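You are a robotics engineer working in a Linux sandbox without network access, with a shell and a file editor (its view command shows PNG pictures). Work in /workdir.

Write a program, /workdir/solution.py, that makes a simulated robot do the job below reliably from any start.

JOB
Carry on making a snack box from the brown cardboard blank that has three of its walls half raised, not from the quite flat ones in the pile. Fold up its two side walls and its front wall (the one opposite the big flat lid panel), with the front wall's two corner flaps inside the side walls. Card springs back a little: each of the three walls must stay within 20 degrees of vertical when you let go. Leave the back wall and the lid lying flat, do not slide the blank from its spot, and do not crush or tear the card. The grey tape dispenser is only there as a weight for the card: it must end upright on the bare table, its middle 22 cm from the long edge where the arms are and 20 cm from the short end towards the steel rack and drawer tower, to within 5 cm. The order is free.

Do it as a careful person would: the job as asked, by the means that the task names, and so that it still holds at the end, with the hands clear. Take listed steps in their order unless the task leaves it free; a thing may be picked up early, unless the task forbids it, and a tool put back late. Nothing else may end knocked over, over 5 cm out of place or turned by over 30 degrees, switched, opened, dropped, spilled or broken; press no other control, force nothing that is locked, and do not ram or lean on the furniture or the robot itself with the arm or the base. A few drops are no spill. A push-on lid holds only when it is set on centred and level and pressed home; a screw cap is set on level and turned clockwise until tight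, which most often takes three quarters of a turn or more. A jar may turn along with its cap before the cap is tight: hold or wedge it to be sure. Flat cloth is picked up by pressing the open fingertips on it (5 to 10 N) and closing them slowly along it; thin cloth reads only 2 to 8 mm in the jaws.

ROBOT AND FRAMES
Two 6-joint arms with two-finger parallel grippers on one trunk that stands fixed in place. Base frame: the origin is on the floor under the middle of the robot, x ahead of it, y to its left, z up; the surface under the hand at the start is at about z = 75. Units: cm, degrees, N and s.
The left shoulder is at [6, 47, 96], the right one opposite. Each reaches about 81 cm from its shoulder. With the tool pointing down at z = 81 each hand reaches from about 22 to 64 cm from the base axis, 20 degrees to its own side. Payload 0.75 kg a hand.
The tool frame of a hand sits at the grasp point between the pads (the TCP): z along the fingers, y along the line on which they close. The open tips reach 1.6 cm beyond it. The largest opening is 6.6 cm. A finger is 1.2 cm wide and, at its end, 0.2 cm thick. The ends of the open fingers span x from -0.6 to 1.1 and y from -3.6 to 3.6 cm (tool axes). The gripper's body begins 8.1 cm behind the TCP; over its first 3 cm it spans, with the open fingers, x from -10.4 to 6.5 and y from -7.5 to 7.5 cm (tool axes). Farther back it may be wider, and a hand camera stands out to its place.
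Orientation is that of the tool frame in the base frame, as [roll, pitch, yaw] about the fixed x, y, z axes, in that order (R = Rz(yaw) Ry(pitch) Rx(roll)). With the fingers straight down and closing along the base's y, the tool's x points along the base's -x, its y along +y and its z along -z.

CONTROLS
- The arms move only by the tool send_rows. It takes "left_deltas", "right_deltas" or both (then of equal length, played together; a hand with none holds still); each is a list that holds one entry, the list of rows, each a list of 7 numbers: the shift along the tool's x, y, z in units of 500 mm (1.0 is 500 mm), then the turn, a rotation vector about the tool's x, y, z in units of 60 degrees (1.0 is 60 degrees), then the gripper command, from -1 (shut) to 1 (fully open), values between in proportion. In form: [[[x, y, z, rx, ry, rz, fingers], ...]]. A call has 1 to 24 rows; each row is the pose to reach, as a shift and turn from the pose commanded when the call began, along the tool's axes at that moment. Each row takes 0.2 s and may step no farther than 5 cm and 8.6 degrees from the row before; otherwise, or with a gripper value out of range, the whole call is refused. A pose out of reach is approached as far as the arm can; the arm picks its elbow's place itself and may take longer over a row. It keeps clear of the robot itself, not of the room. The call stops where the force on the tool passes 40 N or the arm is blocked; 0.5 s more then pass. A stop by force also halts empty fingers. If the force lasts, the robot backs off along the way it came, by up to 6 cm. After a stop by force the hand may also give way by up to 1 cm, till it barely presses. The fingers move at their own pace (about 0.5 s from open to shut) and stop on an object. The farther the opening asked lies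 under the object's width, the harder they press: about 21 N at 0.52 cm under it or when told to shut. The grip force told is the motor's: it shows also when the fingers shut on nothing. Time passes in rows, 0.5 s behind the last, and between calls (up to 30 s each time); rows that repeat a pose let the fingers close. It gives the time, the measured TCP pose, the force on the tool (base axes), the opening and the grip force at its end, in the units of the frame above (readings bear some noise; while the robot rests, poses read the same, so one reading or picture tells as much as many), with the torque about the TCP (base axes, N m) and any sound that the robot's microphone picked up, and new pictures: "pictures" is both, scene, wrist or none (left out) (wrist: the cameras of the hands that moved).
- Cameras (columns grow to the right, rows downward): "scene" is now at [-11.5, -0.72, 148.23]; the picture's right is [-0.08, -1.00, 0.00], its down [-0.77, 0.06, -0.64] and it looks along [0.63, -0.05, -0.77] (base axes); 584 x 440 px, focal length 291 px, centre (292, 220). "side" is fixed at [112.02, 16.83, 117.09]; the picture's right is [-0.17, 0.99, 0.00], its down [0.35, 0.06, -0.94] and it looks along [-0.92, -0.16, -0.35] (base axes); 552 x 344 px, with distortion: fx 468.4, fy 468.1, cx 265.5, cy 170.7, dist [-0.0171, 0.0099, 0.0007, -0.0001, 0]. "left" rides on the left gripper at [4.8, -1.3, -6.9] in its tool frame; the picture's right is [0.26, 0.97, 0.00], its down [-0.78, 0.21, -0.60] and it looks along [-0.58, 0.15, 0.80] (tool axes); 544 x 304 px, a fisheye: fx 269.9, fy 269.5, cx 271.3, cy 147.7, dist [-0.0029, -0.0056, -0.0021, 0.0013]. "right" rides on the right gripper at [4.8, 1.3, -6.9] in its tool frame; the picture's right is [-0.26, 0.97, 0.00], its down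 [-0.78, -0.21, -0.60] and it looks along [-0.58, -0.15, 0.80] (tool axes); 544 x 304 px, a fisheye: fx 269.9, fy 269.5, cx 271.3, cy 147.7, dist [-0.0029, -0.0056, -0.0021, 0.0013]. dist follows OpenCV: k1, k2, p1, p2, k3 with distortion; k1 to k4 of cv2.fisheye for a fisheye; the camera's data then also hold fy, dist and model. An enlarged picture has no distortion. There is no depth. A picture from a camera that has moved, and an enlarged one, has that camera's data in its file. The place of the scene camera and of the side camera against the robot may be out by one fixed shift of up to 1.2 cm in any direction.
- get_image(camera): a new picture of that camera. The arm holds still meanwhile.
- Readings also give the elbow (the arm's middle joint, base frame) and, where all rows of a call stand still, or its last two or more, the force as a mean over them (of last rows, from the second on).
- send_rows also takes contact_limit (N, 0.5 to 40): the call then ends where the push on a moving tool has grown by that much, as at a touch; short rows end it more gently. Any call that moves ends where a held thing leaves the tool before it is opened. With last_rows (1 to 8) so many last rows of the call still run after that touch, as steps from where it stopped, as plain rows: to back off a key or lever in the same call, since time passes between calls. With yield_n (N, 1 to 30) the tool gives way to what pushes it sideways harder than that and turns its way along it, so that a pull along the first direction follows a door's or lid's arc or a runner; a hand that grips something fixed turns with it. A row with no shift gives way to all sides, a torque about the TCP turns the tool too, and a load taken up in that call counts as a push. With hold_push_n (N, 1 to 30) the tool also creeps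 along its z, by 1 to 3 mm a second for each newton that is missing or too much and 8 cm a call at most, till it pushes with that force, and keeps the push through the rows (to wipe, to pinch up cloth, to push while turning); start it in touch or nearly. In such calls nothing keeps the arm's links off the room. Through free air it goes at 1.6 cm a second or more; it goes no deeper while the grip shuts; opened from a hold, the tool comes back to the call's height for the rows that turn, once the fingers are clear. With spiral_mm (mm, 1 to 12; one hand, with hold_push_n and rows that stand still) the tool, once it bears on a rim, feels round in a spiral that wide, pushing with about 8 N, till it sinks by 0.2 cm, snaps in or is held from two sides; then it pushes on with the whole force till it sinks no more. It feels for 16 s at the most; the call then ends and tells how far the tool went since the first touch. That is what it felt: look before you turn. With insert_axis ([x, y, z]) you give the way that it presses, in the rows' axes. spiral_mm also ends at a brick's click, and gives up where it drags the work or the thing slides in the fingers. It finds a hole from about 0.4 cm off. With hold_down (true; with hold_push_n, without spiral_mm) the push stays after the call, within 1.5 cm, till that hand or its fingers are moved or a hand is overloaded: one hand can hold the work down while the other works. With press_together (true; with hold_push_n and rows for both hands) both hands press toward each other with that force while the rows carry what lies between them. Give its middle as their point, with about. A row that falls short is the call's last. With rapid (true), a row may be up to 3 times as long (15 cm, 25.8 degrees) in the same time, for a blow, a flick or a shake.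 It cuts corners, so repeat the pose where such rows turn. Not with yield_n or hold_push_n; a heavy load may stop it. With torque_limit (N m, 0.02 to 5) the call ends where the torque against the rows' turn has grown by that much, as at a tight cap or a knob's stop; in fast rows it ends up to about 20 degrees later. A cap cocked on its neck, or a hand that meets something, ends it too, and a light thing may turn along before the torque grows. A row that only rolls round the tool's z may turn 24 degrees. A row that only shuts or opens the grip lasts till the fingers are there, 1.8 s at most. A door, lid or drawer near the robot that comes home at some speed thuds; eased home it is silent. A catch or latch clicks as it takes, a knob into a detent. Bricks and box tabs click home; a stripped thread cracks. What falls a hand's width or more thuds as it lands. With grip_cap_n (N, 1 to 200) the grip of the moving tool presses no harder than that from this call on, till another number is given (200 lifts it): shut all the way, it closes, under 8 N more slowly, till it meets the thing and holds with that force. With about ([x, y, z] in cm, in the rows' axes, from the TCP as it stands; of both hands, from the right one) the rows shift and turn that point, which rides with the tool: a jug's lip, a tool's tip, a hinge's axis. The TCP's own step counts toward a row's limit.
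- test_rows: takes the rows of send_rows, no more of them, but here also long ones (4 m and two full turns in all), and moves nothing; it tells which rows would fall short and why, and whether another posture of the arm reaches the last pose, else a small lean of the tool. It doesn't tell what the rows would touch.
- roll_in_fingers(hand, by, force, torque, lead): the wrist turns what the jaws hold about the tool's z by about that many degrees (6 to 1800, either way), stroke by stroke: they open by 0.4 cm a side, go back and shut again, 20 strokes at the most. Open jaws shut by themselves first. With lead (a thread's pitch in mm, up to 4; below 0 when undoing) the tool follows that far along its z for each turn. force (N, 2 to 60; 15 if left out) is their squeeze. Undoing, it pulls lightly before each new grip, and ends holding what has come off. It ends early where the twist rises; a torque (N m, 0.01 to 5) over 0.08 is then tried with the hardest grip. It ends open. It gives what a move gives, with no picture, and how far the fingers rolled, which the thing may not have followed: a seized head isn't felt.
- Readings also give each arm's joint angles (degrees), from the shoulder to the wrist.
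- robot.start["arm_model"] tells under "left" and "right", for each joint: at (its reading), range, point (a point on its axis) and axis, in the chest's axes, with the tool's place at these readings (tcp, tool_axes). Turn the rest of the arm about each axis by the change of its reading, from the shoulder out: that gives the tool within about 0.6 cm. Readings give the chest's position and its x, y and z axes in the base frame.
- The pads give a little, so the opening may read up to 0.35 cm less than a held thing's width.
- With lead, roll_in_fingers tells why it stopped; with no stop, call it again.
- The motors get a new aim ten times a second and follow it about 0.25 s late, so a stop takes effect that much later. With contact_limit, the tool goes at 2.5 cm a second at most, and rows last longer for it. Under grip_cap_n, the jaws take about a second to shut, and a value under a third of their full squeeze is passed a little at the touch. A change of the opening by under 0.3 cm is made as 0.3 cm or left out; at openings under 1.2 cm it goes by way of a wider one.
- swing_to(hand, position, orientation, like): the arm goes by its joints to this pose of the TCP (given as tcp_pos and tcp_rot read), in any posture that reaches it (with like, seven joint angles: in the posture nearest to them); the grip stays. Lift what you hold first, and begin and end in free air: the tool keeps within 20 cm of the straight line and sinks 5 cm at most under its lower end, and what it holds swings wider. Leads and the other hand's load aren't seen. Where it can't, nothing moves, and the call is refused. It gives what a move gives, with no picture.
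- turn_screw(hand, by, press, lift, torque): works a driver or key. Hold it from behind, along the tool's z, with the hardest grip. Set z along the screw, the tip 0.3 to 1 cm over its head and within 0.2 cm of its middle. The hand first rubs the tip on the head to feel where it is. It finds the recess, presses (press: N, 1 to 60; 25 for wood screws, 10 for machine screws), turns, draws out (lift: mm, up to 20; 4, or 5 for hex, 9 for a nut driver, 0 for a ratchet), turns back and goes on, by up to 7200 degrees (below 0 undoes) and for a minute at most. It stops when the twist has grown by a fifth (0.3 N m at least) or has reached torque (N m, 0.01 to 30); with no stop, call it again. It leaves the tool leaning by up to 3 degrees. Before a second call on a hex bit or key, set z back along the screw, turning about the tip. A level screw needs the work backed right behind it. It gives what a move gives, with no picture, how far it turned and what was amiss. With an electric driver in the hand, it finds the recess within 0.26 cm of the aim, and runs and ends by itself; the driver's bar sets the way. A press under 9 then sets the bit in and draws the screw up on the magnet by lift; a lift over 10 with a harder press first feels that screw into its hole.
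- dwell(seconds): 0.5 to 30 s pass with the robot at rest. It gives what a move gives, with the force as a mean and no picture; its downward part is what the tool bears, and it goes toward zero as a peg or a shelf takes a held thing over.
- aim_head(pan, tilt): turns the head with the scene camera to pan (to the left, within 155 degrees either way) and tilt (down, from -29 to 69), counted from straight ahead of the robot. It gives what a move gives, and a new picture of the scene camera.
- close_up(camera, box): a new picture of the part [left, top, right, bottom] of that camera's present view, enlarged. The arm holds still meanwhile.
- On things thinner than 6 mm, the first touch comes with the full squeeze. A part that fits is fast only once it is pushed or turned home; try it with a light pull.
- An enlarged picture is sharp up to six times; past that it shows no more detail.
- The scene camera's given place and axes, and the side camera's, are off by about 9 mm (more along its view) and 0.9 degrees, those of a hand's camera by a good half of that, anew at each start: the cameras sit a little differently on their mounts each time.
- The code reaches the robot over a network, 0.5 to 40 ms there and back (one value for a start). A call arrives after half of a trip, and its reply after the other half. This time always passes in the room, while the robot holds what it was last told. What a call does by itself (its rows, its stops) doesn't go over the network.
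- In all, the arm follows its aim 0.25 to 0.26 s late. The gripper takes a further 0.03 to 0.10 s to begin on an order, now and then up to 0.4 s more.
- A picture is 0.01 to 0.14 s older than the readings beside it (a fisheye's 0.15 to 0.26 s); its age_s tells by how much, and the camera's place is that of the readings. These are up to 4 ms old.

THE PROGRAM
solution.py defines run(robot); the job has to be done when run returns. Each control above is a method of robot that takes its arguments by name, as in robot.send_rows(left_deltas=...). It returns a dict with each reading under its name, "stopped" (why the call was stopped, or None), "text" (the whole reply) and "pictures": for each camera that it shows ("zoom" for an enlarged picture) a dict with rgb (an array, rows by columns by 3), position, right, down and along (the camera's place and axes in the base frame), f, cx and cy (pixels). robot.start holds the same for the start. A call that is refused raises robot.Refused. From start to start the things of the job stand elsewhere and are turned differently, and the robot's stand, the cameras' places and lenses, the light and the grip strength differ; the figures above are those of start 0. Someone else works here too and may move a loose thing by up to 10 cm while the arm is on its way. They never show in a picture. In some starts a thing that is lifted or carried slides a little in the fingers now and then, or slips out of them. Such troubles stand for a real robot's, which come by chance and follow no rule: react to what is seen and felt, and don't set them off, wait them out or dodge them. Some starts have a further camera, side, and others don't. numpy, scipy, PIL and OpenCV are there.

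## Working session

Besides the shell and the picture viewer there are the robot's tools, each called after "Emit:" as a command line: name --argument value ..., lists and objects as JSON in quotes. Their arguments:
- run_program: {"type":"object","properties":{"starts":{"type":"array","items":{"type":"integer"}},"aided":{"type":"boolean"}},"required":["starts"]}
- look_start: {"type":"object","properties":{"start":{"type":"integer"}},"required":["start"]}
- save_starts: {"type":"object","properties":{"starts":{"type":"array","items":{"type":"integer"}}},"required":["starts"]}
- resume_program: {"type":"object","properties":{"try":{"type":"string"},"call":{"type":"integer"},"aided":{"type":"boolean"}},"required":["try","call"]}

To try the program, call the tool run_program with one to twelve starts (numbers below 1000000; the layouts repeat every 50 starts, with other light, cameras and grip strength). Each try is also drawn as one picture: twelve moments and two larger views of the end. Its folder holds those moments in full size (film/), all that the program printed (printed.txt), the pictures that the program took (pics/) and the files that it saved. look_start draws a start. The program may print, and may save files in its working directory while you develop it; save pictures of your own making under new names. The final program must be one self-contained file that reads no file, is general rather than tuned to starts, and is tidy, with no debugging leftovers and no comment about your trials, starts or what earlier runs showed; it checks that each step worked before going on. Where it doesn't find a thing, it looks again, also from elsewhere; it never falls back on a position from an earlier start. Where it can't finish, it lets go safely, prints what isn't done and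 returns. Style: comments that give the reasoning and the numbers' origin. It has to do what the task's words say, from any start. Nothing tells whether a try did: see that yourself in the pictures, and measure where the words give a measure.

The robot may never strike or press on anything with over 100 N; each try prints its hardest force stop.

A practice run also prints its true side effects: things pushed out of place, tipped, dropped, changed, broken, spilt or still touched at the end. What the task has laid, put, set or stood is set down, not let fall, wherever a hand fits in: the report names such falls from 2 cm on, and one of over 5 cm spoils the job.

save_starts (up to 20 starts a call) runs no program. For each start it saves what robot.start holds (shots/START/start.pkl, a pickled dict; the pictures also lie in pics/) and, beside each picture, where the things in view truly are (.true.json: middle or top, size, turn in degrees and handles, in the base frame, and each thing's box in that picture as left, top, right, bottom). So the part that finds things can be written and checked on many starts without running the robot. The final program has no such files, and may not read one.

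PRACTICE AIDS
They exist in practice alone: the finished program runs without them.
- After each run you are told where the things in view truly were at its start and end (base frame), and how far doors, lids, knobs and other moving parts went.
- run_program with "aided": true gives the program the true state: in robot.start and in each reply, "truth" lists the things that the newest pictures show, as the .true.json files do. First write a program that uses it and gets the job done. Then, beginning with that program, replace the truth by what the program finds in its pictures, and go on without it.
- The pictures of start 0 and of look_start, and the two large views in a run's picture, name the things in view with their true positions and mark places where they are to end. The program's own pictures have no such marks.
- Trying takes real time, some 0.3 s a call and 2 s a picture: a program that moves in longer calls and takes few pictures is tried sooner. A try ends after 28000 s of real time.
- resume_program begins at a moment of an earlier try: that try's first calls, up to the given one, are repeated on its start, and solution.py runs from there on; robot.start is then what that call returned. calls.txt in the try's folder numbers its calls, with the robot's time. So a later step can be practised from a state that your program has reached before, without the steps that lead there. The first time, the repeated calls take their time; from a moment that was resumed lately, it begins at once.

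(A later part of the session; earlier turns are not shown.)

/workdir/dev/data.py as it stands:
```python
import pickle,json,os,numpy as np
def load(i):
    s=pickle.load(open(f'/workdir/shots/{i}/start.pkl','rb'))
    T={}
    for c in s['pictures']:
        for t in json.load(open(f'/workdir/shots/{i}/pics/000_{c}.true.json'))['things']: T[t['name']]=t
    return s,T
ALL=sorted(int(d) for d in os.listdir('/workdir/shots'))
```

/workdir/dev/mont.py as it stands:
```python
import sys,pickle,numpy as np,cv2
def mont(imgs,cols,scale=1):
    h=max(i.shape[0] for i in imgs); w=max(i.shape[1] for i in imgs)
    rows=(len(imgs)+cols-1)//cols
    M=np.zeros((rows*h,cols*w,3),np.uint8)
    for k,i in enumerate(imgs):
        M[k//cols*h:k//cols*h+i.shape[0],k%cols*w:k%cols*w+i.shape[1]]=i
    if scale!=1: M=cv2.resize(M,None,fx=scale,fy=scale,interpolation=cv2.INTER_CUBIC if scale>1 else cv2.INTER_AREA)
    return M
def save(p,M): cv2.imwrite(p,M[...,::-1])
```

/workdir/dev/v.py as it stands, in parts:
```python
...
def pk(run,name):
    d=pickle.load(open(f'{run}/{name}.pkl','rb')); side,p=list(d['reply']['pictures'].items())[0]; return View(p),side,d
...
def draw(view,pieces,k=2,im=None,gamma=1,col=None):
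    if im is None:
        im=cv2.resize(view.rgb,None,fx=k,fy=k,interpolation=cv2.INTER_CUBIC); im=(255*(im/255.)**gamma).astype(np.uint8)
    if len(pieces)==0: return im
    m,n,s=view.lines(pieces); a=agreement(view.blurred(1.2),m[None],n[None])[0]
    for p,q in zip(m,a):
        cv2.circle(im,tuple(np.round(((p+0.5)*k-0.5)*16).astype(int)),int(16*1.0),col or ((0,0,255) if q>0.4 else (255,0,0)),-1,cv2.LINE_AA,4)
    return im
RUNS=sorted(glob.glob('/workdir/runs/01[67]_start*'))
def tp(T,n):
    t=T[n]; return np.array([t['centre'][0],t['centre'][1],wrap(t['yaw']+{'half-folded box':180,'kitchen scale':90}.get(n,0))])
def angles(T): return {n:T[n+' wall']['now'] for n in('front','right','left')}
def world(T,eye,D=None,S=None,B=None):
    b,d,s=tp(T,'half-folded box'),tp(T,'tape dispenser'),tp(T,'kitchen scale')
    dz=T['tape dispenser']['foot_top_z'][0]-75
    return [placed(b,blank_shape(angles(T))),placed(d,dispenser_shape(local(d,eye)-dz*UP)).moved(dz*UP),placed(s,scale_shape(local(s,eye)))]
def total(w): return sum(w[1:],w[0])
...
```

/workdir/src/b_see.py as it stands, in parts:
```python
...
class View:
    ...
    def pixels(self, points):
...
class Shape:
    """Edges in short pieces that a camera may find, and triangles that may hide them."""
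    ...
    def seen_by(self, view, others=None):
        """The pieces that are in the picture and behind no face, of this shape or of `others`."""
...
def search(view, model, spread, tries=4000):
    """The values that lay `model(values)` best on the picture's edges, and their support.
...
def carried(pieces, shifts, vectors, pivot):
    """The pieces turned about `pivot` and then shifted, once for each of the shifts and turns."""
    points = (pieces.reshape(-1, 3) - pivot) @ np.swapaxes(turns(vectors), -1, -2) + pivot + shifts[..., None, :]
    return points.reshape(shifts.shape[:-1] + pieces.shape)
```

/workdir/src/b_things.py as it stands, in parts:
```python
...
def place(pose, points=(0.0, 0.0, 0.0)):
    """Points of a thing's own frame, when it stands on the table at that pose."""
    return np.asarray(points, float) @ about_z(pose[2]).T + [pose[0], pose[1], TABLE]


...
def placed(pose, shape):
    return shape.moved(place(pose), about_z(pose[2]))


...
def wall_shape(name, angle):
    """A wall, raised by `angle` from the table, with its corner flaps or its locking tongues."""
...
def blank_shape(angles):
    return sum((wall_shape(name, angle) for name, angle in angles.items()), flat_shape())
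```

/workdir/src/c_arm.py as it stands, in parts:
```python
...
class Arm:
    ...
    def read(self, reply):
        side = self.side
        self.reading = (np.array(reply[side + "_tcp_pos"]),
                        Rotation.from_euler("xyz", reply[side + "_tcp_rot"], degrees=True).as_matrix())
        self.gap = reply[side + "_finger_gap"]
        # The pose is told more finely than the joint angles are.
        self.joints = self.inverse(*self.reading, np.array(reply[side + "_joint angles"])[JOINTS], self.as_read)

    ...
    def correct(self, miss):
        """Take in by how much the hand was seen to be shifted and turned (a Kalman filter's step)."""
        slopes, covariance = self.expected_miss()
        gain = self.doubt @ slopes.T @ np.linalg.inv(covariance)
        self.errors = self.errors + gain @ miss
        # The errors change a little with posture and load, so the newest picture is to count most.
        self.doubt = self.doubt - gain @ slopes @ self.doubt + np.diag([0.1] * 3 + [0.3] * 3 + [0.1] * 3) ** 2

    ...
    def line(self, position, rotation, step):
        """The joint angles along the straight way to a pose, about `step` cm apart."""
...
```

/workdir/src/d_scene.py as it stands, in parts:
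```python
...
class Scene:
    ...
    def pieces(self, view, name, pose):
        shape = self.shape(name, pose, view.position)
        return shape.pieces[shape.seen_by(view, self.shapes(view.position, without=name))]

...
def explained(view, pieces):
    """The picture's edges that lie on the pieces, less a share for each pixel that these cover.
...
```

```bash
cd /workdir; cat dev/aid.py dev/e5.py; cat /tmp/a.py; cat dev/v.py
```

```text
import pickle
np.set_printoptions(suppress=True,precision=2,linewidth=200)
class Rec:
    """wraps the robot, keeps last reply, saves pictures with readings"""
    def __init__(s,r): s._r=r; s.start=r.start; s.Refused=r.Refused; s.last=r.start; s.truth={}; s.note(r.start); s.n=0
    def note(s,rep):
        for t in rep.get('truth') or []: s.truth[t['name']]=t
    def __getattr__(s,n):
        f=getattr(s._r,n)
        def g(**kw):
            rep=f(**kw); s.note(rep)
            if 'left_tcp_pos' in rep: s.last=rep
            return rep
        return g
    def keep(s,name,rep,**extra):
        pickle.dump({'reply':rep,'last':{k:v for k,v in s.last.items() if k not in('pictures','truth')},'truth':dict(s.truth),**extra},open(name+'.pkl','wb')); return rep
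    def img(s,cam,name): return s.keep(name,s.get_image(camera=cam))
    def zoom(s,cam,box,name): return s.keep(name,s.close_up(camera=cam,box=[int(b) for b in box]))
    def state(s):
        T=s.truth
        o=[f"{k}={T[n]['now']}" for k,n in [('F','front wall'),('L','left wall'),('R','right wall'),('fl','front left corner flap'),('fr','front right corner flap')] if n in T]
        o+=[f"{k}={T[n]['centre']},{T[n]['yaw']},{T[n]['tilt']}" for k,n in [('box','half-folded box'),('disp','tape dispenser'),('scale','kitchen scale')] if n in T]
        return ' '.join(o)
def show(a,p,R,tag=''):
    q,Q=a.pose(); print(tag,a.side[0],np.array(p),'err',q-p,turn_of(Q@R.T).round(1),'gap',a.gap,'slack %.1f'%a.slack(p,R))
def proj(c,P):
    d=np.array(P,float)-c['position']
    return np.array([c['cx']+c['f']*(d@c['right'])/(d@c['along']),c['cy']+c['f']*(d@c['down'])/(d@c['along'])])
LOG=[]
TABLE=75.0
UP=np.array([0,0,1.0])
def place(pose,pts): return np.asarray(pts,float)@about_z(pose[2]).T+[pose[0],pose[1],TABLE]
def way(a): return about_z(a)[:,0]
WALLS={'front':(180,6.0,7.0),'right':(-90,8.0,6.6),'left':(90,8.0,6.6)}
def lean_for(arm,point,heading,least,most,want=6):
    for lean in np.arange(least,most+1,5):
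        R=leaning(heading,lean)
        if arm.slack(point-TIP*R[:,2],R)>=want: break
    return R
def run(robot):
    try: job(robot)
    finally: pickle.dump(LOG,open('log.pkl','wb'))
def job(robot):
    r=Rec(robot); A={h:Arm(r,h) for h in('left','right')}; L,Ra=A['left'],A['right']
    def park(a):
        p,R=a.pose()
        if p[2]<90: a.go([p[0],p[1],91] ,R) if a.slack(np.array([p[0],p[1],91]),R)>4 else a.go(p+[0,0,91-p[2]]+0.08*np.r_[(a.shoulder-p)[:2],0],R)
        a.go([30,38 if a is L else -38,100],leaning(0,0),step=3.5)
    def T(n):
        t=r.truth[n]; return np.array([t['centre'][0],t['centre'][1],wrap(t['yaw']+{'half-folded box':180,'kitchen scale':90}.get(n,0))])
    park(L); park(Ra)
    cam=r.keep('scene',r.aim_head(pan=3,tilt=52))['pictures']['scene']
    def zoom(name,pts,m=4):
        uv=np.array([proj(cam,p) for p in pts]); r.zoom('scene',[*(uv.min(0)-m),*(uv.max(0)+m)],name)
    def rect(x0,x1,y0,y1): return [[x,y,z] for x in(x0,x1) for y in(y0,y1) for z in(0,3)]
    zoom('wide0',place([0,0,0],rect(20,85,-35,48)))
    B=T('half-folded box'); B0=B.copy()
    zoom('blank0',place(B,rect(-11,31,-15,15))); zoom('table0',place(B,rect(-28,28,8,50)))
    G=place(B,[-3,26,0])
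    def look(a,p,R,name):
        a.go(p,R); r.img(a.side,name)
    for name,a,head in(('front',Ra,25),('right',Ra,60),('left',L,-65)):
        B=T('half-folded box'); out,dist,h=WALLS[name]; o=way(B[2]+out); hinge=place(B,[0,0,0])+dist*o
        if name=='front': look(a,place(B,[-11,-2,15]),leaning(10,10),'look_front')
        if name=='right': look(a,place(B,[-6,-13,14]),leaning(50,15),'look_right')
        if name=='left':
            p=place(B,[-6,15,14]); look(a,p,lean_for(a,p,-55,15,40,4),'look_left')
        phi=np.radians(88); end=hinge+5.1*(np.cos(phi)*o+np.sin(phi)*UP); R=lean_for(a,end,head,25,50)
        corners=np.array([[x,y,TIP] for x in(-.5,.5) for y in(-.2,.2)])@R.T; c=corners[np.argmin(corners@o)]
        start=hinge+6.5*o+3.6*UP-c; end=end-c
        a.grip=SHUT; a.go(start+5*UP,R); a.go(start,R,within=0.3); zoom('tip_'+name,start+np.array(rect(-8,8,-8,8)))
        a.go(end+0.2*(start-end),R,step=0.7); a.move(end,R,0.3); show(a,end,R,name); print('  pushed',r.state())
        a.go(end+3*o,R,step=1); a.go(end+4*o+6*UP,R); a.grip=OPEN
        park(a); zoom('blank_'+name,place(B,rect(-11,31,-15,15))); print('  free',r.state())
    def pick(a,name,flip):
        D=T('tape dispenser'); head=wrap(D[2]+180*flip); at=[1.6,0,5.8] if flip else [0.9,0,5.6]; tip=place(D,at); R=lean_for(a,tip,head,20,60,12 if flip else 8); p=tip-TIP*R[:,2]
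        q=p-7*way(head)+11*UP; look(a,q,lean_for(a,q,head,10,40,4),name+'_top')
        look(a,p-6*way(head)+7*UP,R,name+'_far')
        D=T('tape dispenser'); tip2=place(D,at); print('  moved',tip2-tip); p=p+tip2-tip
        a.go(p+5*UP,R,step=1.5); a.go(p+2.5*UP,R,step=0.7); r.img(a.side,name+'_near'); st(a,'at',a.move(p,R,0.5)); show(a,p,R,name); r.img(a.side,name+'_at')
        a.set_grip(SHUT); st(a,'shut',None)
        for k in range(3):
            if 1.7<a.gap<2.05: break
            r.img(a.side,name+'_bad%d'%k); dz=0.6 if a.gap>2 else -0.7; a.set_grip(OPEN); a.go(p+3*UP,R,step=0.7)
            D2=T('tape dispenser'); p=p+dz*UP+place(D2,at)-place(D,at); D=D2; a.move(p,R,0.5); a.set_grip(SHUT); st(a,'reshut',None)
        return D,p,R
    def wrist(a,j): f=a.forward(np.r_[j,a.joints[3:]]); return f[0]-a.hand_length*f[1][:,2]
    def hoist(a,h,R,keep):
        q=a.joints; top=q[:3].copy()
        while wrist(a,top)[2]<wrist(a,q[:3])[2]+h: top[2]-=0.2
        while keep and wrist(a,top)[1]>wrist(a,q[:3])[1]: top[0]-=0.1
        a.way[1:3]=0,-1; up=a.arc(q,top,R,0.5); st(a,'load',a.follow(up[:5],load=1)); st(a,'up',a.follow(up[4:-1:2]+up[-1:],ease=True))
        return q,top
    def held(H,pose,z):
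        D,p,R=H; Q=about_z(pose[2]-D[2]); return place(pose,[0,0,z])+Q@(p-place(D,[0,0,0])),Q@R
    def st(a,tag,s):
        if s or tag in('shut','reshut','swing','unload','over','off'): print(' ',tag,s and s[:90],a.pose()[0],'F %.0f'%length(r.last[a.side+'_force']),'gap',a.gap,r.state()[40:])
        if s: r.img(a.side,'stop')
        if s and (a.gap<1.5 or 'held' not in s): raise Trouble(s)
    def plan():
        S=T('kitchen scale'); best=None
        for out,half in((180,11),(-90,8.5)):
            n=way(S[2]+out); need=half+2.9+0.8-n@(G-place(S,[0,0,0]))
            if best is None or need<best[0]: best=need,n,S[2]+out
        return S,*best
    S0,need,n,out=plan(); print('need',need,out)
    if need>3:
        face=G+(need-3.7)*n+0.9*UP; head=0
        R=lean_for(L,face,head,15,45)
        look(L,face+2*n-6*way(head)+11*UP,R,'look_scale')
        corners=np.array([[x,y,TIP] for x in(-.5,.5) for y in(-.2,.2)])@R.T; c=corners[np.argmin(corners@n)]
        L.grip=SHUT; L.go(face+2.5*n+4*UP-c,R); L.go(face+2.5*n-c,R,within=0.2,step=1)
        e=face-need/2*n-c; L.move(e,R,0.3); show(L,e,R,'scale'); L.go(e+2*n,R,step=1); L.go(e+2*n+8*UP,R); L.grip=OPEN; park(L)
        zoom('table2',place(B,rect(-28,28,8,50)))
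        S,need,n,out=plan(); print('need',need,S-S0)
    a=Ra; H=pick(a,'pick1',0); D,p,R=H
    q,top=hoist(a,9,R,True); R1=about_z(90-D[2])@R; end=q[:3].copy(); aim=LOG[-1]['aim']
    while wrist(a,end)[0]>B[0]-17: end[0]+=0.1
    sw=a.arc(aim,np.r_[end[0],top[1:]],R1,1.2); st(a,'swing',a.follow(sw))
    dn=a.arc(sw[-1],end,R1,0.5); st(a,'sink',a.follow(dn[:-6:2]+dn[-6:])); st(a,'unload',a.follow([dn[-1]]*5,load=0))
    a.set_grip(OPEN); a.follow(a.arc(a.joints,a.joints[:3]-[0,4,4],R1,1)); st(a,'off',None); park(Ra); M=T('tape dispenser')
    zoom('wide1',place([0,0,0],rect(20,85,-35,48))); zoom('disp1',place(M,rect(-10,10,-8,8)),6); zoom('table1',place(B,rect(-28,28,8,50)))
    a=L; H=pick(L,'pick2',1); D,p,R=H
    hoist(a,3.5,R,False); r.img(a.side,'pick2_held')
    head=wrap(out+90+45,180)-45; head=-90 if abs(head)>45 else 0; yaw=head+180; F=np.r_[(G+max(need,0)*n)[:2],yaw]
    st(a,'there',L.move(*held(H,F+np.r_[2*n[:2],0],3.5),1.5))
    L.go(*held(H,F+np.r_[1.5*n[:2],0],1.9),step=1); L.go(*held(H,F,1.5),step=0.5); r.img(a.side,'put2_over'); st(a,'over',None)
    p,R=held(H,F,0.2); st(a,'down',a.move(p,R,0.3)); st(a,'unload',a.follow([LOG[-1]['aim']]*6,load=0))
    a.set_grip(OPEN); a.go(p+5*UP,R,step=1); r.img(a.side,'put2_after'); print('  put',F,r.state()[40:]); park(L)
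    zoom('wide3',place([0,0,0],rect(20,85,-35,48))); zoom('table3',place(B,rect(-28,28,8,50))); zoom('disp3',place(F,rect(-10,10,-8,8)),6); zoom('blank3',place(B,rect(-11,31,-15,15)))
    print('END',r.state(),'e',length(T('tape dispenser')[:2]-G[:2]),'d',length((T('kitchen scale')-S0)[:2]))
exec(open('/workdir/dev/v.py').read())
class Fake:
    def __init__(s,run): s.run=run
    def found(s,name,pose,f,look): s.log+=f' {name[:2]}{look}:{f:.2f}'
def use(sc,wide,tight):
    def enl(name,pose,margin=0,aim=None):
        d=pickle.load(open(f'{sc.robot.run}/{wide if margin>1.5 else tight}.pkl','rb')); sc.T=d['truth']
        v=View(d['reply']['pictures']['zoom'],faint=20. if name=='table' else 2.); v.correct(*sc.levelling); return v
    sc.enlarged=enl
for run in RUNS[int(sys.argv[1])::2]:
    t0=time.time(); sc=Scene(Fake(run)); sc.robot.log=''; o=run[-7:]
    try:
        use(sc,'wide0','blank0'); v=sc.find('blank',[50,-8,0],6); sc.level(v); sc.find('blank',distance=.7); B=sc.poses['blank']; off=B-tp(sc.T,'half-folded box')
        def err(n,tn):
            t=tp(sc.T,tn); p=sc.poses[n]; return np.r_[local(B,place(p))[:2]-local(B0,place(t))[:2],wrap(p[2]-B[2]-t[2])].round(1)
        B0=tp(sc.T,'half-folded box'); use(sc,'blank0','blank0'); sc.find('dispenser',np.r_[place(B,[5,1,0])[:2],B[2]],3); o+=f" off {off.round(1)} D {err('dispenser','tape dispenser')}"
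        use(sc,'wide0','table0'); sc.find('table',[28,35,0],6); C=sc.poses['table']; G=place(C,[22,-20,0]); o+=f" G {(local(B,G)[:2]-[-3,26]).round(1)}"
        sc.find('scale',[G[0]+7,G[1]+5,0],6); o+=f" S {err('scale','kitchen scale')}\n     "
        for n in('blank0','blank_front','blank_right','blank_left','blank3'):
            if not os.path.exists(f'{run}/{n}.pkl'): continue
            if n=='blank3': use(sc,'wide1','disp1'); sc.find('dispenser',np.r_[place(B,[-16,19,0])[:2],90],3); o+=f" D1 {err('dispenser','tape dispenser')}"; use(sc,'table3','disp3'); sc.find('dispenser',tp(pk(run,'disp3')[2]['truth'],'tape dispenser')+off+[1,1,5],2); o+=f" D3 {err('dispenser','tape dispenser')}"; use(sc,'table3','table3'); sc.find('scale');o+=f" S3 {err('scale','kitchen scale')}"
            use(sc,n,n); sc.measure_walls(); A=angles(sc.T); o+=' '+str([round(sc.angles[k]-A[k]) for k in A]).replace(' ','')
    except Trouble as e: o+=' '+str(e)
    print(o,'\n     ',sc.robot.log,'%.0fs'%(time.time()-t0),flush=True)
import sys,pickle,glob,os,time
sys.path.insert(0,'/workdir/dev')
from mont import *
from data import *
for f in ['a_head','b_see','b_things','c_arm','d_scene']:
    p=f'/workdir/src/{f}.py'
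    if os.path.exists(p): exec(compile(open(p).read(),p,'exec'))
np.set_printoptions(suppress=True,precision=2,linewidth=200)
def pk(run,name):
    d=pickle.load(open(f'{run}/{name}.pkl','rb')); side,p=list(d['reply']['pictures'].items())[0]; return View(p),side,d
def tool(rep,side): return np.array(rep[side+'_tcp_pos']),Rotation.from_euler('xyz',rep[side+'_tcp_rot'],degrees=True).as_matrix()
def draw(view,pieces,k=2,im=None,gamma=1,col=None):
    if im is None:
        im=cv2.resize(view.rgb,None,fx=k,fy=k,interpolation=cv2.INTER_CUBIC); im=(255*(im/255.)**gamma).astype(np.uint8)
    if len(pieces)==0: return im
    m,n,s=view.lines(pieces); a=agreement(view.blurred(1.2),m[None],n[None])[0]
    for p,q in zip(m,a):
        cv2.circle(im,tuple(np.round(((p+0.5)*k-0.5)*16).astype(int)),int(16*1.0),col or ((0,0,255) if q>0.4 else (255,0,0)),-1,cv2.LINE_AA,4)
    return im
RUNS=sorted(glob.glob('/workdir/runs/01[67]_start*'))
def tp(T,n):
    t=T[n]; return np.array([t['centre'][0],t['centre'][1],wrap(t['yaw']+{'half-folded box':180,'kitchen scale':90}.get(n,0))])
def angles(T): return {n:T[n+' wall']['now'] for n in('front','right','left')}
def world(T,eye,D=None,S=None,B=None):
    b,d,s=tp(T,'half-folded box'),tp(T,'tape dispenser'),tp(T,'kitchen scale')
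    dz=T['tape dispenser']['foot_top_z'][0]-75
    return [placed(b,blank_shape(angles(T))),placed(d,dispenser_shape(local(d,eye)-dz*UP)).moved(dz*UP),placed(s,scale_shape(local(s,eye)))]
def total(w): return sum(w[1:],w[0])
FINGER=np.array([(1.48,4.88,-1.6),(0.8,3.37,1.8),(-0.2,3.33,1.7),(-1.89,3.78,-3.2)])
_m={}
def hand_view(run,name):
    d=pickle.load(open(f'{run}/{name}.pkl','rb')); side,pic=list(d['reply']['pictures'].items())[0]; p,R=tool(d['reply'] if side+'_tcp_pos' in d['reply'] else d['last'],side)
    if (run,side) not in _m:
        best=None
        for n in (('look_front','look_right','pick1_top') if side=='right' else ('look_left','pick2_top','pick2_far')):
            if not os.path.exists(f'{run}/{n}.pkl'): continue
            e=pickle.load(open(f'{run}/{n}.pkl','rb')); v=View(e['reply']['pictures'][side],12); q,Q=tool(e['last'],side)
            pc=(line(*FINGER,step=.3)+line(*FINGER*[1,-1,1],step=.3)).moved(q,Q).pieces
            x,s=search(v,lambda x:carried(pc,x[...,:3]@Q.T,x[...,3:]@Q.T,v.position),[.45,.35,.5,.3,.3,.3],2000)
            if os.environ.get('MOUNT'): print(run[-7:],n,x,s)
            if best is None or s>best[1]: best=x,s
        _m[run,side]=best[0]
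    m=_m[run,side]; v=View(pic); v.correct(R@m[:3],R@m[3:],v.position)
    for sg in(1,-1):
        C,A,B,D=FINGER*[1,sg,1]; px=v.pixels(line(A+1.35*(C-A),A,B,B+1.7*(D-B)).moved(p,R).pieces[:,0]); edge=v.size[0]*(px[0,0]>v.centre[0])
        v.blank_out(np.r_[px,[[px[-1,0],v.size[1]],[edge,v.size[1]],[edge,px[0,1]]]])
    return v,side,d,p,R
def hand_fit(v,p,mk,spread=(1,1,1,3,3,3)):
    W=mk(v.position); pc=W.pieces[W.seen_by(v)]; p0=v.position.copy(); a0=v.axes.copy()
    x,s=search(v,lambda x:carried(pc,x[...,:3],x[...,3:],p),spread)
    v.correct(x[:3],x[3:],p); W=mk(v.position); pc=W.pieces[W.seen_by(v)]; v.position,v.axes=p0,a0
    model=lambda x:carried(pc,x[...,:3],x[...,3:],p)
    x=refine(v,model,x[None],np.array(spread,float),(3,2,1.5,1.2))[0]
    return x,support(v,model(x[None]))[0],model(x)
```

```bash
cd /workdir; cat dev/data.py dev/mont.py dev/sheet.py; ls runs | tail -20; ls runs/017_start16
```

```text
import pickle,json,os,numpy as np
def load(i):
    s=pickle.load(open(f'/workdir/shots/{i}/start.pkl','rb'))
    T={}
    for c in s['pictures']:
        for t in json.load(open(f'/workdir/shots/{i}/pics/000_{c}.true.json'))['things']: T[t['name']]=t
    return s,T
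ALL=sorted(int(d) for d in os.listdir('/workdir/shots'))
import sys,pickle,numpy as np,cv2
def mont(imgs,cols,scale=1):
    h=max(i.shape[0] for i in imgs); w=max(i.shape[1] for i in imgs)
    rows=(len(imgs)+cols-1)//cols
    M=np.zeros((rows*h,cols*w,3),np.uint8)
    for k,i in enumerate(imgs):
        M[k//cols*h:k//cols*h+i.shape[0],k%cols*w:k%cols*w+i.shape[1]]=i
    if scale!=1: M=cv2.resize(M,None,fx=scale,fy=scale,interpolation=cv2.INTER_CUBIC if scale>1 else cv2.INTER_AREA)
    return M
def save(p,M): cv2.imwrite(p,M[...,::-1])
import sys,pickle,numpy as np,cv2
sys.path.insert(0,'/workdir/dev')
from mont import *
def get(run,name):
    d=pickle.load(open(f'{run}/{name}.pkl','rb')); return list(d['reply']['pictures'].values())[0]['rgb']
if __name__=='__main__':
    run=sys.argv[1]; cols=int(sys.argv[2]); ims=[]
    for n in sys.argv[3:]:
        im=get(run,n).copy(); cv2.putText(im,n,(4,14),0,0.5,(255,0,255),1); ims.append(im)
    save('/workdir/view/s.png',mont(ims,cols))
010_start0
011_start9
012_start9
013_start59
013_start9
014_start0
014_start16
015_start9
016_start24
016_start25
017_start12
017_start13
017_start16
017_start2
017_start30
017_start35
017_start4
017_start41
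017_start5
017_start8
blank0.pkl
blank_front.pkl
blank_left.pkl
blank_right.pkl
calls.txt
disp1.pkl
film
film.png
log.pkl
look_front.pkl
look_left.pkl
look_right.pkl
look_scale.pkl
pick1_at.pkl
pick1_far.pkl
pick1_near.pkl
pick1_top.pkl
pick2_at.pkl
pick2_bad0.pkl
pick2_far.pkl
pick2_held.pkl
pick2_near.pkl
pick2_top.pkl
pics
printed.txt
scene.pkl
solution.py
table0.pkl
table1.pkl
table2.pkl
tip_front.pkl
tip_left.pkl
tip_right.pkl
wide0.pkl
wide1.pkl
```

View /workdir/start0/pics/000_scene.png

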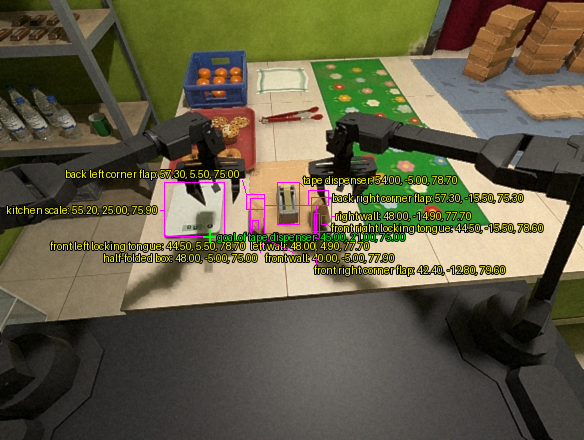

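```bash
cd /workdir; cat > /tmp/b.py <<'E'
exec(open('/workdir/dev/v.py').read())
ims=[]
for run in RUNS[:4]:
    v,_,d=pk(run,'blank0'); T=d['truth']; B=tp(T,'half-folded box')
    pc=placed(B,blank_shape(angles(T))); W=total(world(T,v.position)[:2]); pc=W.pieces[W.seen_by(v)]
    x,s=search(v,lambda x:carried(pc,x[...,:3],x[...,3:],place(B)),[1.5,1.5,1.2,.8,.8,1.0],8000)
    t,_,_=pk(run,'table0'); t.correct(x[:3],x[3:],place(B))
    C=place(B,[-25,46,0]); u=t.pixels(C[None])[0].astype(int); print(run,x,s,u,t.size)
    pcs=line(C+[20,0,0],C,C-[0,20,0],step=2).pieces
    k=4; im=draw(t,pcs,k=k); 
    ims.append(im[max(0,(u[1]-90)*k):(u[1]+30)*k,max(0,(u[0]-30)*k):(u[0]+130)*k])
save('view/s.png',mont(ims,2))
E
python3 /tmp/b.py; python3 -c "
import json
for t in json.load(open('shots/0/pics/000_scene.true.json'))['things']: print(t)
print([k for k in json.load(open('shots/0/pics/000_scene.true.json'))])" | cut -c1-400
```

```text
/workdir/runs/016_start24 [ 1.19 -0.82 -0.66 -0.64 -0.48  1.13] 0.6730514323418463 [139 383] [584 440]
/workdir/runs/016_start25 [ 0.63  0.96 -0.9  -0.61 -0.11  0.95] 0.6631201184546915 [124 387] [584 440]
/workdir/runs/017_start12 [-1.02 -0.57  0.96  0.36 -0.05 -0.28] 0.6775510835912226 [116 384] [584 440]
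/workdir/runs/017_start13 [-0.3   2.52 -0.1   0.32  0.27  0.08] 0.6648874719018314 [ 93 382] [584 440]
{'name': 'left wall', 'centre': [48.0, 4.9, 77.7], 'handles': [[48.0, 6.5, 80.1]], 'moves': 'turns', 'axis': [1.0, 0.0, 0.0], 'pivot': [48.0, 3.0, 75.0], 'now': 55.2, 'shut_open': [90.0, 0.0], 'box': [250, 198, 264, 237]}
{'name': 'right wall', 'centre': [48.0, -14.9, 77.7], 'handles': [[48.0, -16.5, 80.0]], 'moves': 'turns', 'axis': [-1.0, 0.0, 0.0], 'pivot': [48.0, -13.0, 75.0], 'now': 54.9, 'shut_open': [90.0, 0.0], 'box': [311, 197, 331, 231]}
{'name': 'front wall', 'centre': [40.0, -5.0, 77.9], 'handles': [[38.5, -5.0, 80.1]], 'moves': 'turns', 'axis': [0.0, 1.0, 0.0], 'pivot': [42.0, -5.0, 75.0], 'now': 55.2, 'shut_open': [90.0, 0.0], 'box': [265, 233, 319, 238]}
{'name': 'tape dispenser', 'centre': [54.0, -5.0, 78.7], 'size': [15.0, 5.8, 7.2], 'yaw': 0.0, 'tilt': 0, 'foot_top_z': [75.1, 82.3], 'box': [277, 182, 299, 224]}
{'name': "packing table's front", 'top': [38.0, 7.0, 75.0], 'size': [60.0, 26.0], 'yaw': -90.0}
{'name': 'front right corner flap', 'centre': [42.4, -12.8, 79.6], 'handles': [[44.2, -12.8, 80.8]], 'moves': 'turns', 'axis': [-0.57, 0.0, 0.82], 'pivot': [40.0, -12.8, 77.9], 'now': 90.0, 'shut_open': [90.0, 0.0], 'box': [314, 213, 319, 234]}
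{'name': 'front right locking tongue', 'centre': [44.5, -15.5, 78.6], 'moves': 'turns', 'axis': [1.0, 0.0, 0.0], 'pivot': [44.5, -16.3, 79.7], 'now': -0.0, 'shut_open': [25.0, 0.0], 'box': [321, 215, 327, 224]}
{'name': 'front left locking tongue', 'centre': [44.5, 5.5, 78.7], 'moves': 'turns', 'axis': [-1.0, 0.0, 0.0], 'pivot': [44.5, 6.2, 79.7], 'now': -0.0, 'shut_open': [25.0, 0.0], 'box': [252, 220, 258, 229]}
{'name': 'front left corner flap', 'centre': [42.4, 2.8, 79.6], 'handles': [[44.2, 2.8, 80.8]], 'moves': 'turns', 'axis': [0.57, 0.0, -0.82], 'pivot': [40.0, 2.8, 77.9], 'now': 90.0, 'shut_open': [90.0, 0.0]}
{'name': 'back right locking tongue', 'centre': [51.5, -15.5, 78.6], 'moves': 'turns', 'axis': [1.0, 0.0, 0.0], 'pivot': [51.5, -16.3, 79.7], 'now': -0.0, 'shut_open': [25.0, 0.0]}
{'name': 'kitchen scale tare button', 'centre': [46.6, 19.5, 76.9], 'handles': [[46.6, 19.5, 77.1]], 'moves': 'slides', 'axis': [0.0, 0.0, -1.0], 'now': -0.0, 'shut_open': [0.0, 0.2]}
{'name': 'back left locking tongue', 'centre': [51.5, 5.5, 78.7], 'moves': 'turns', 'axis': [-1.0, 0.0, 0.0], 'pivot': [51.5, 6.2, 79.7], 'now': -0.0, 'shut_open': [25.0, 0.0]}
{'name': 'half-folded box', 'centre': [48.0, -5.0, 75.0], 'size': [12.0, 16.0, 0.1], 'yaw': 180.0, 'tilt': 0, 'foot_top_z': [75.0, 75.1], 'box': [264, 205, 316, 237]}
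{'name': 'back right corner flap', 'centre': [57.3, -15.5, 75.3], 'handles': [[57.5, -17.9, 75.5]], 'moves': 'turns', 'axis': [-1.0, 0.0, 0.0], 'pivot': [57.5, -12.8, 75.0], 'now': 4.7, 'shut_open': [90.0, 0.0], 'box': [308, 190, 328, 205]}
{'name': 'kitchen scale', 'centre': [55.2, 25.0, 75.9], 'size': [17.0, 22.0, 1.8], 'yaw': -90.0, 'tilt': 0, 'foot_top_z': [75.0, 76.8], 'box': [164, 182, 224, 236]}
{'name': 'back left corner flap', 'centre': [57.3, 5.5, 75.0], 'handles': [[57.5, 7.9, 75.1]], 'moves': 'turns', 'axis': [1.0, 0.0, 0.0], 'pivot': [57.5, 2.8, 75.0], 'now': 0.0, 'shut_open': [90.0, 0.0], 'box': [246, 194, 264, 209]}
['time_s', 'things']
```

View /workdir/view/s.png

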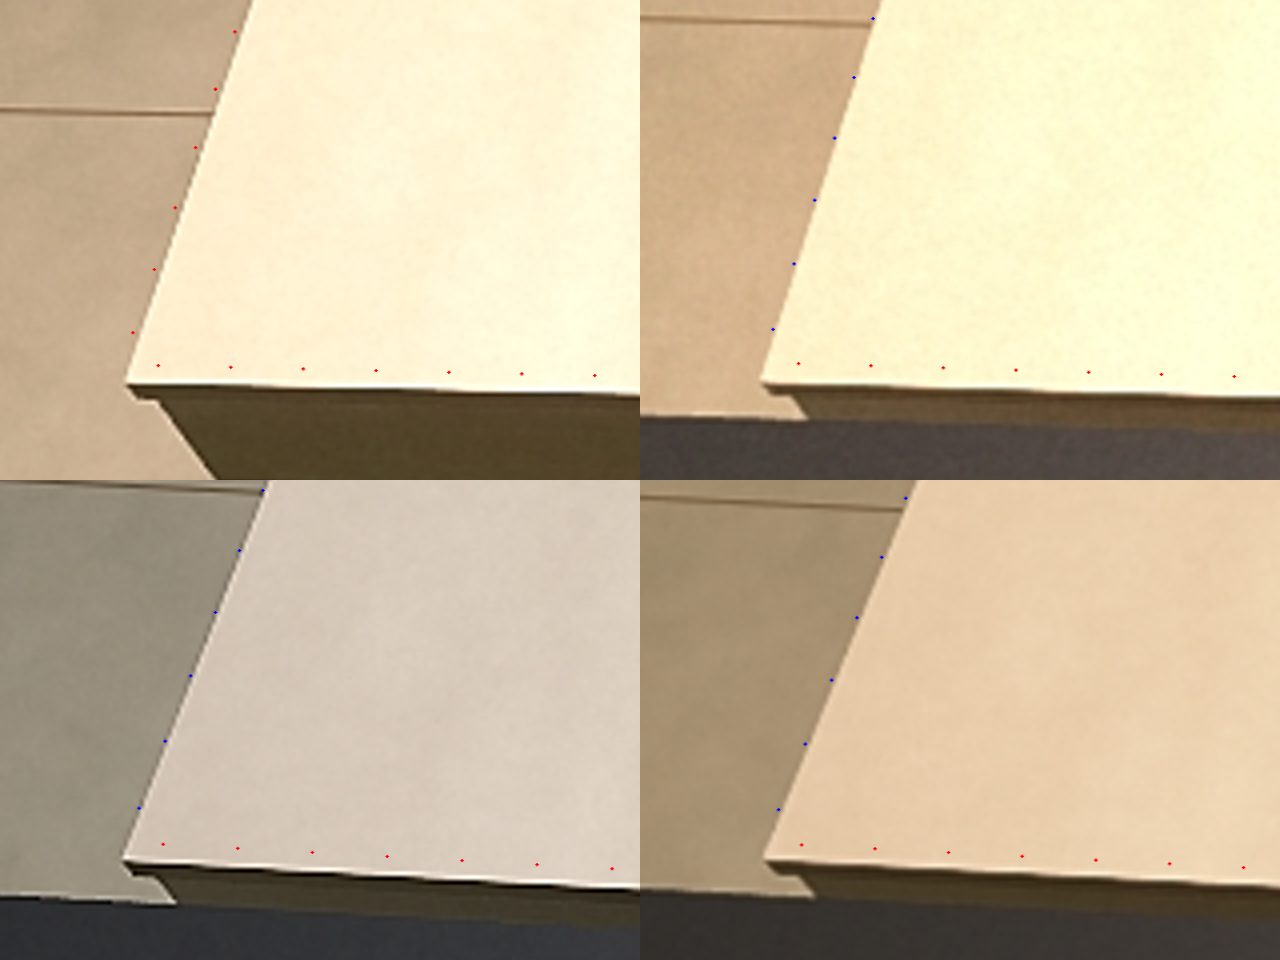

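```bash
cd /workdir; cat > /tmp/b.py <<'E'
exec(open('/workdir/dev/v.py').read())
run='runs/017_start5'
ims=[]
for n in ('blank_left','blank3'):
    v,_,d=pk(run,n); T=d['truth']; B=tp(T,'half-folded box'); A=angles(T)
    W=total(world(T,v.position)[:2]); pc=W.pieces[W.seen_by(v)]
    x,s=search(v,lambda x:carried(pc,x[...,:3],x[...,3:],place(B)),[1.5,1.5,1.2,.8,.8,1.0],8000)
    v.correct(x[:3],x[3:],place(B)); print(A,s)
    u=v.pixels(place(B,[[0,8,3]]))[0].astype(int); k=4
    rest=placed(B,blank_shape({o:A[o] for o in A if o!='left'}))+world(T,v.position)[1]; rest=Shape(rest.pieces[rest.seen_by(v)],rest.faces)
    sc=[]
    for a in np.arange(50,100,2.):
        wall=placed(B,wall_shape('left',a)); sh=Shape(rest.pieces).seen_by(v,wall),wall.seen_by(v,rest)
        sc.append(explained(v,np.r_[rest.pieces[sh[0]],wall.pieces[sh[1]]]))
    print(dict(zip(range(50,100,2),np.round(sc-np.min(sc)).astype(int).tolist())))
    for im in (draw(v,[],k=k),cv2.resize(np.dstack([v.edges[...,0]*255]*3).astype(np.uint8),None,fx=k,fy=k),draw(v,placed(B,wall_shape('left',A['left'])).pieces,k=k)):
        ims.append(im[max(0,(u[1]-70)*k):(u[1]+70)*k,max(0,(u[0]-55)*k):(u[0]+45)*k])
save('view/s.png',mont(ims,3))
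E
python3 /tmp/b.py
```

```text
{'front': 78.3, 'right': 83.5, 'left': 85.6} 0.6483523852296486
{50: 10, 52: 0, 54: 14, 56: 9, 58: 27, 60: 43, 62: 27, 64: 29, 66: 48, 68: 48, 70: 99, 72: 33, 74: 68, 76: 41, 78: 31, 80: 41, 82: 40, 84: 60, 86: 93, 88: 43, 90: 42, 92: 23, 94: 30, 96: 52, 98: 62}
{'front': 77.6, 'right': 83.0, 'left': 85.2} 0.6430408175149231
{50: 0, 52: 8, 54: 9, 56: 35, 58: 20, 60: 32, 62: 36, 64: 33, 66: 56, 68: 28, 70: 90, 72: 23, 74: 50, 76: 54, 78: 69, 80: 80, 82: 78, 84: 143, 86: 131, 88: 85, 90: 65, 92: 47, 94: 52, 96: 57, 98: 58}
```

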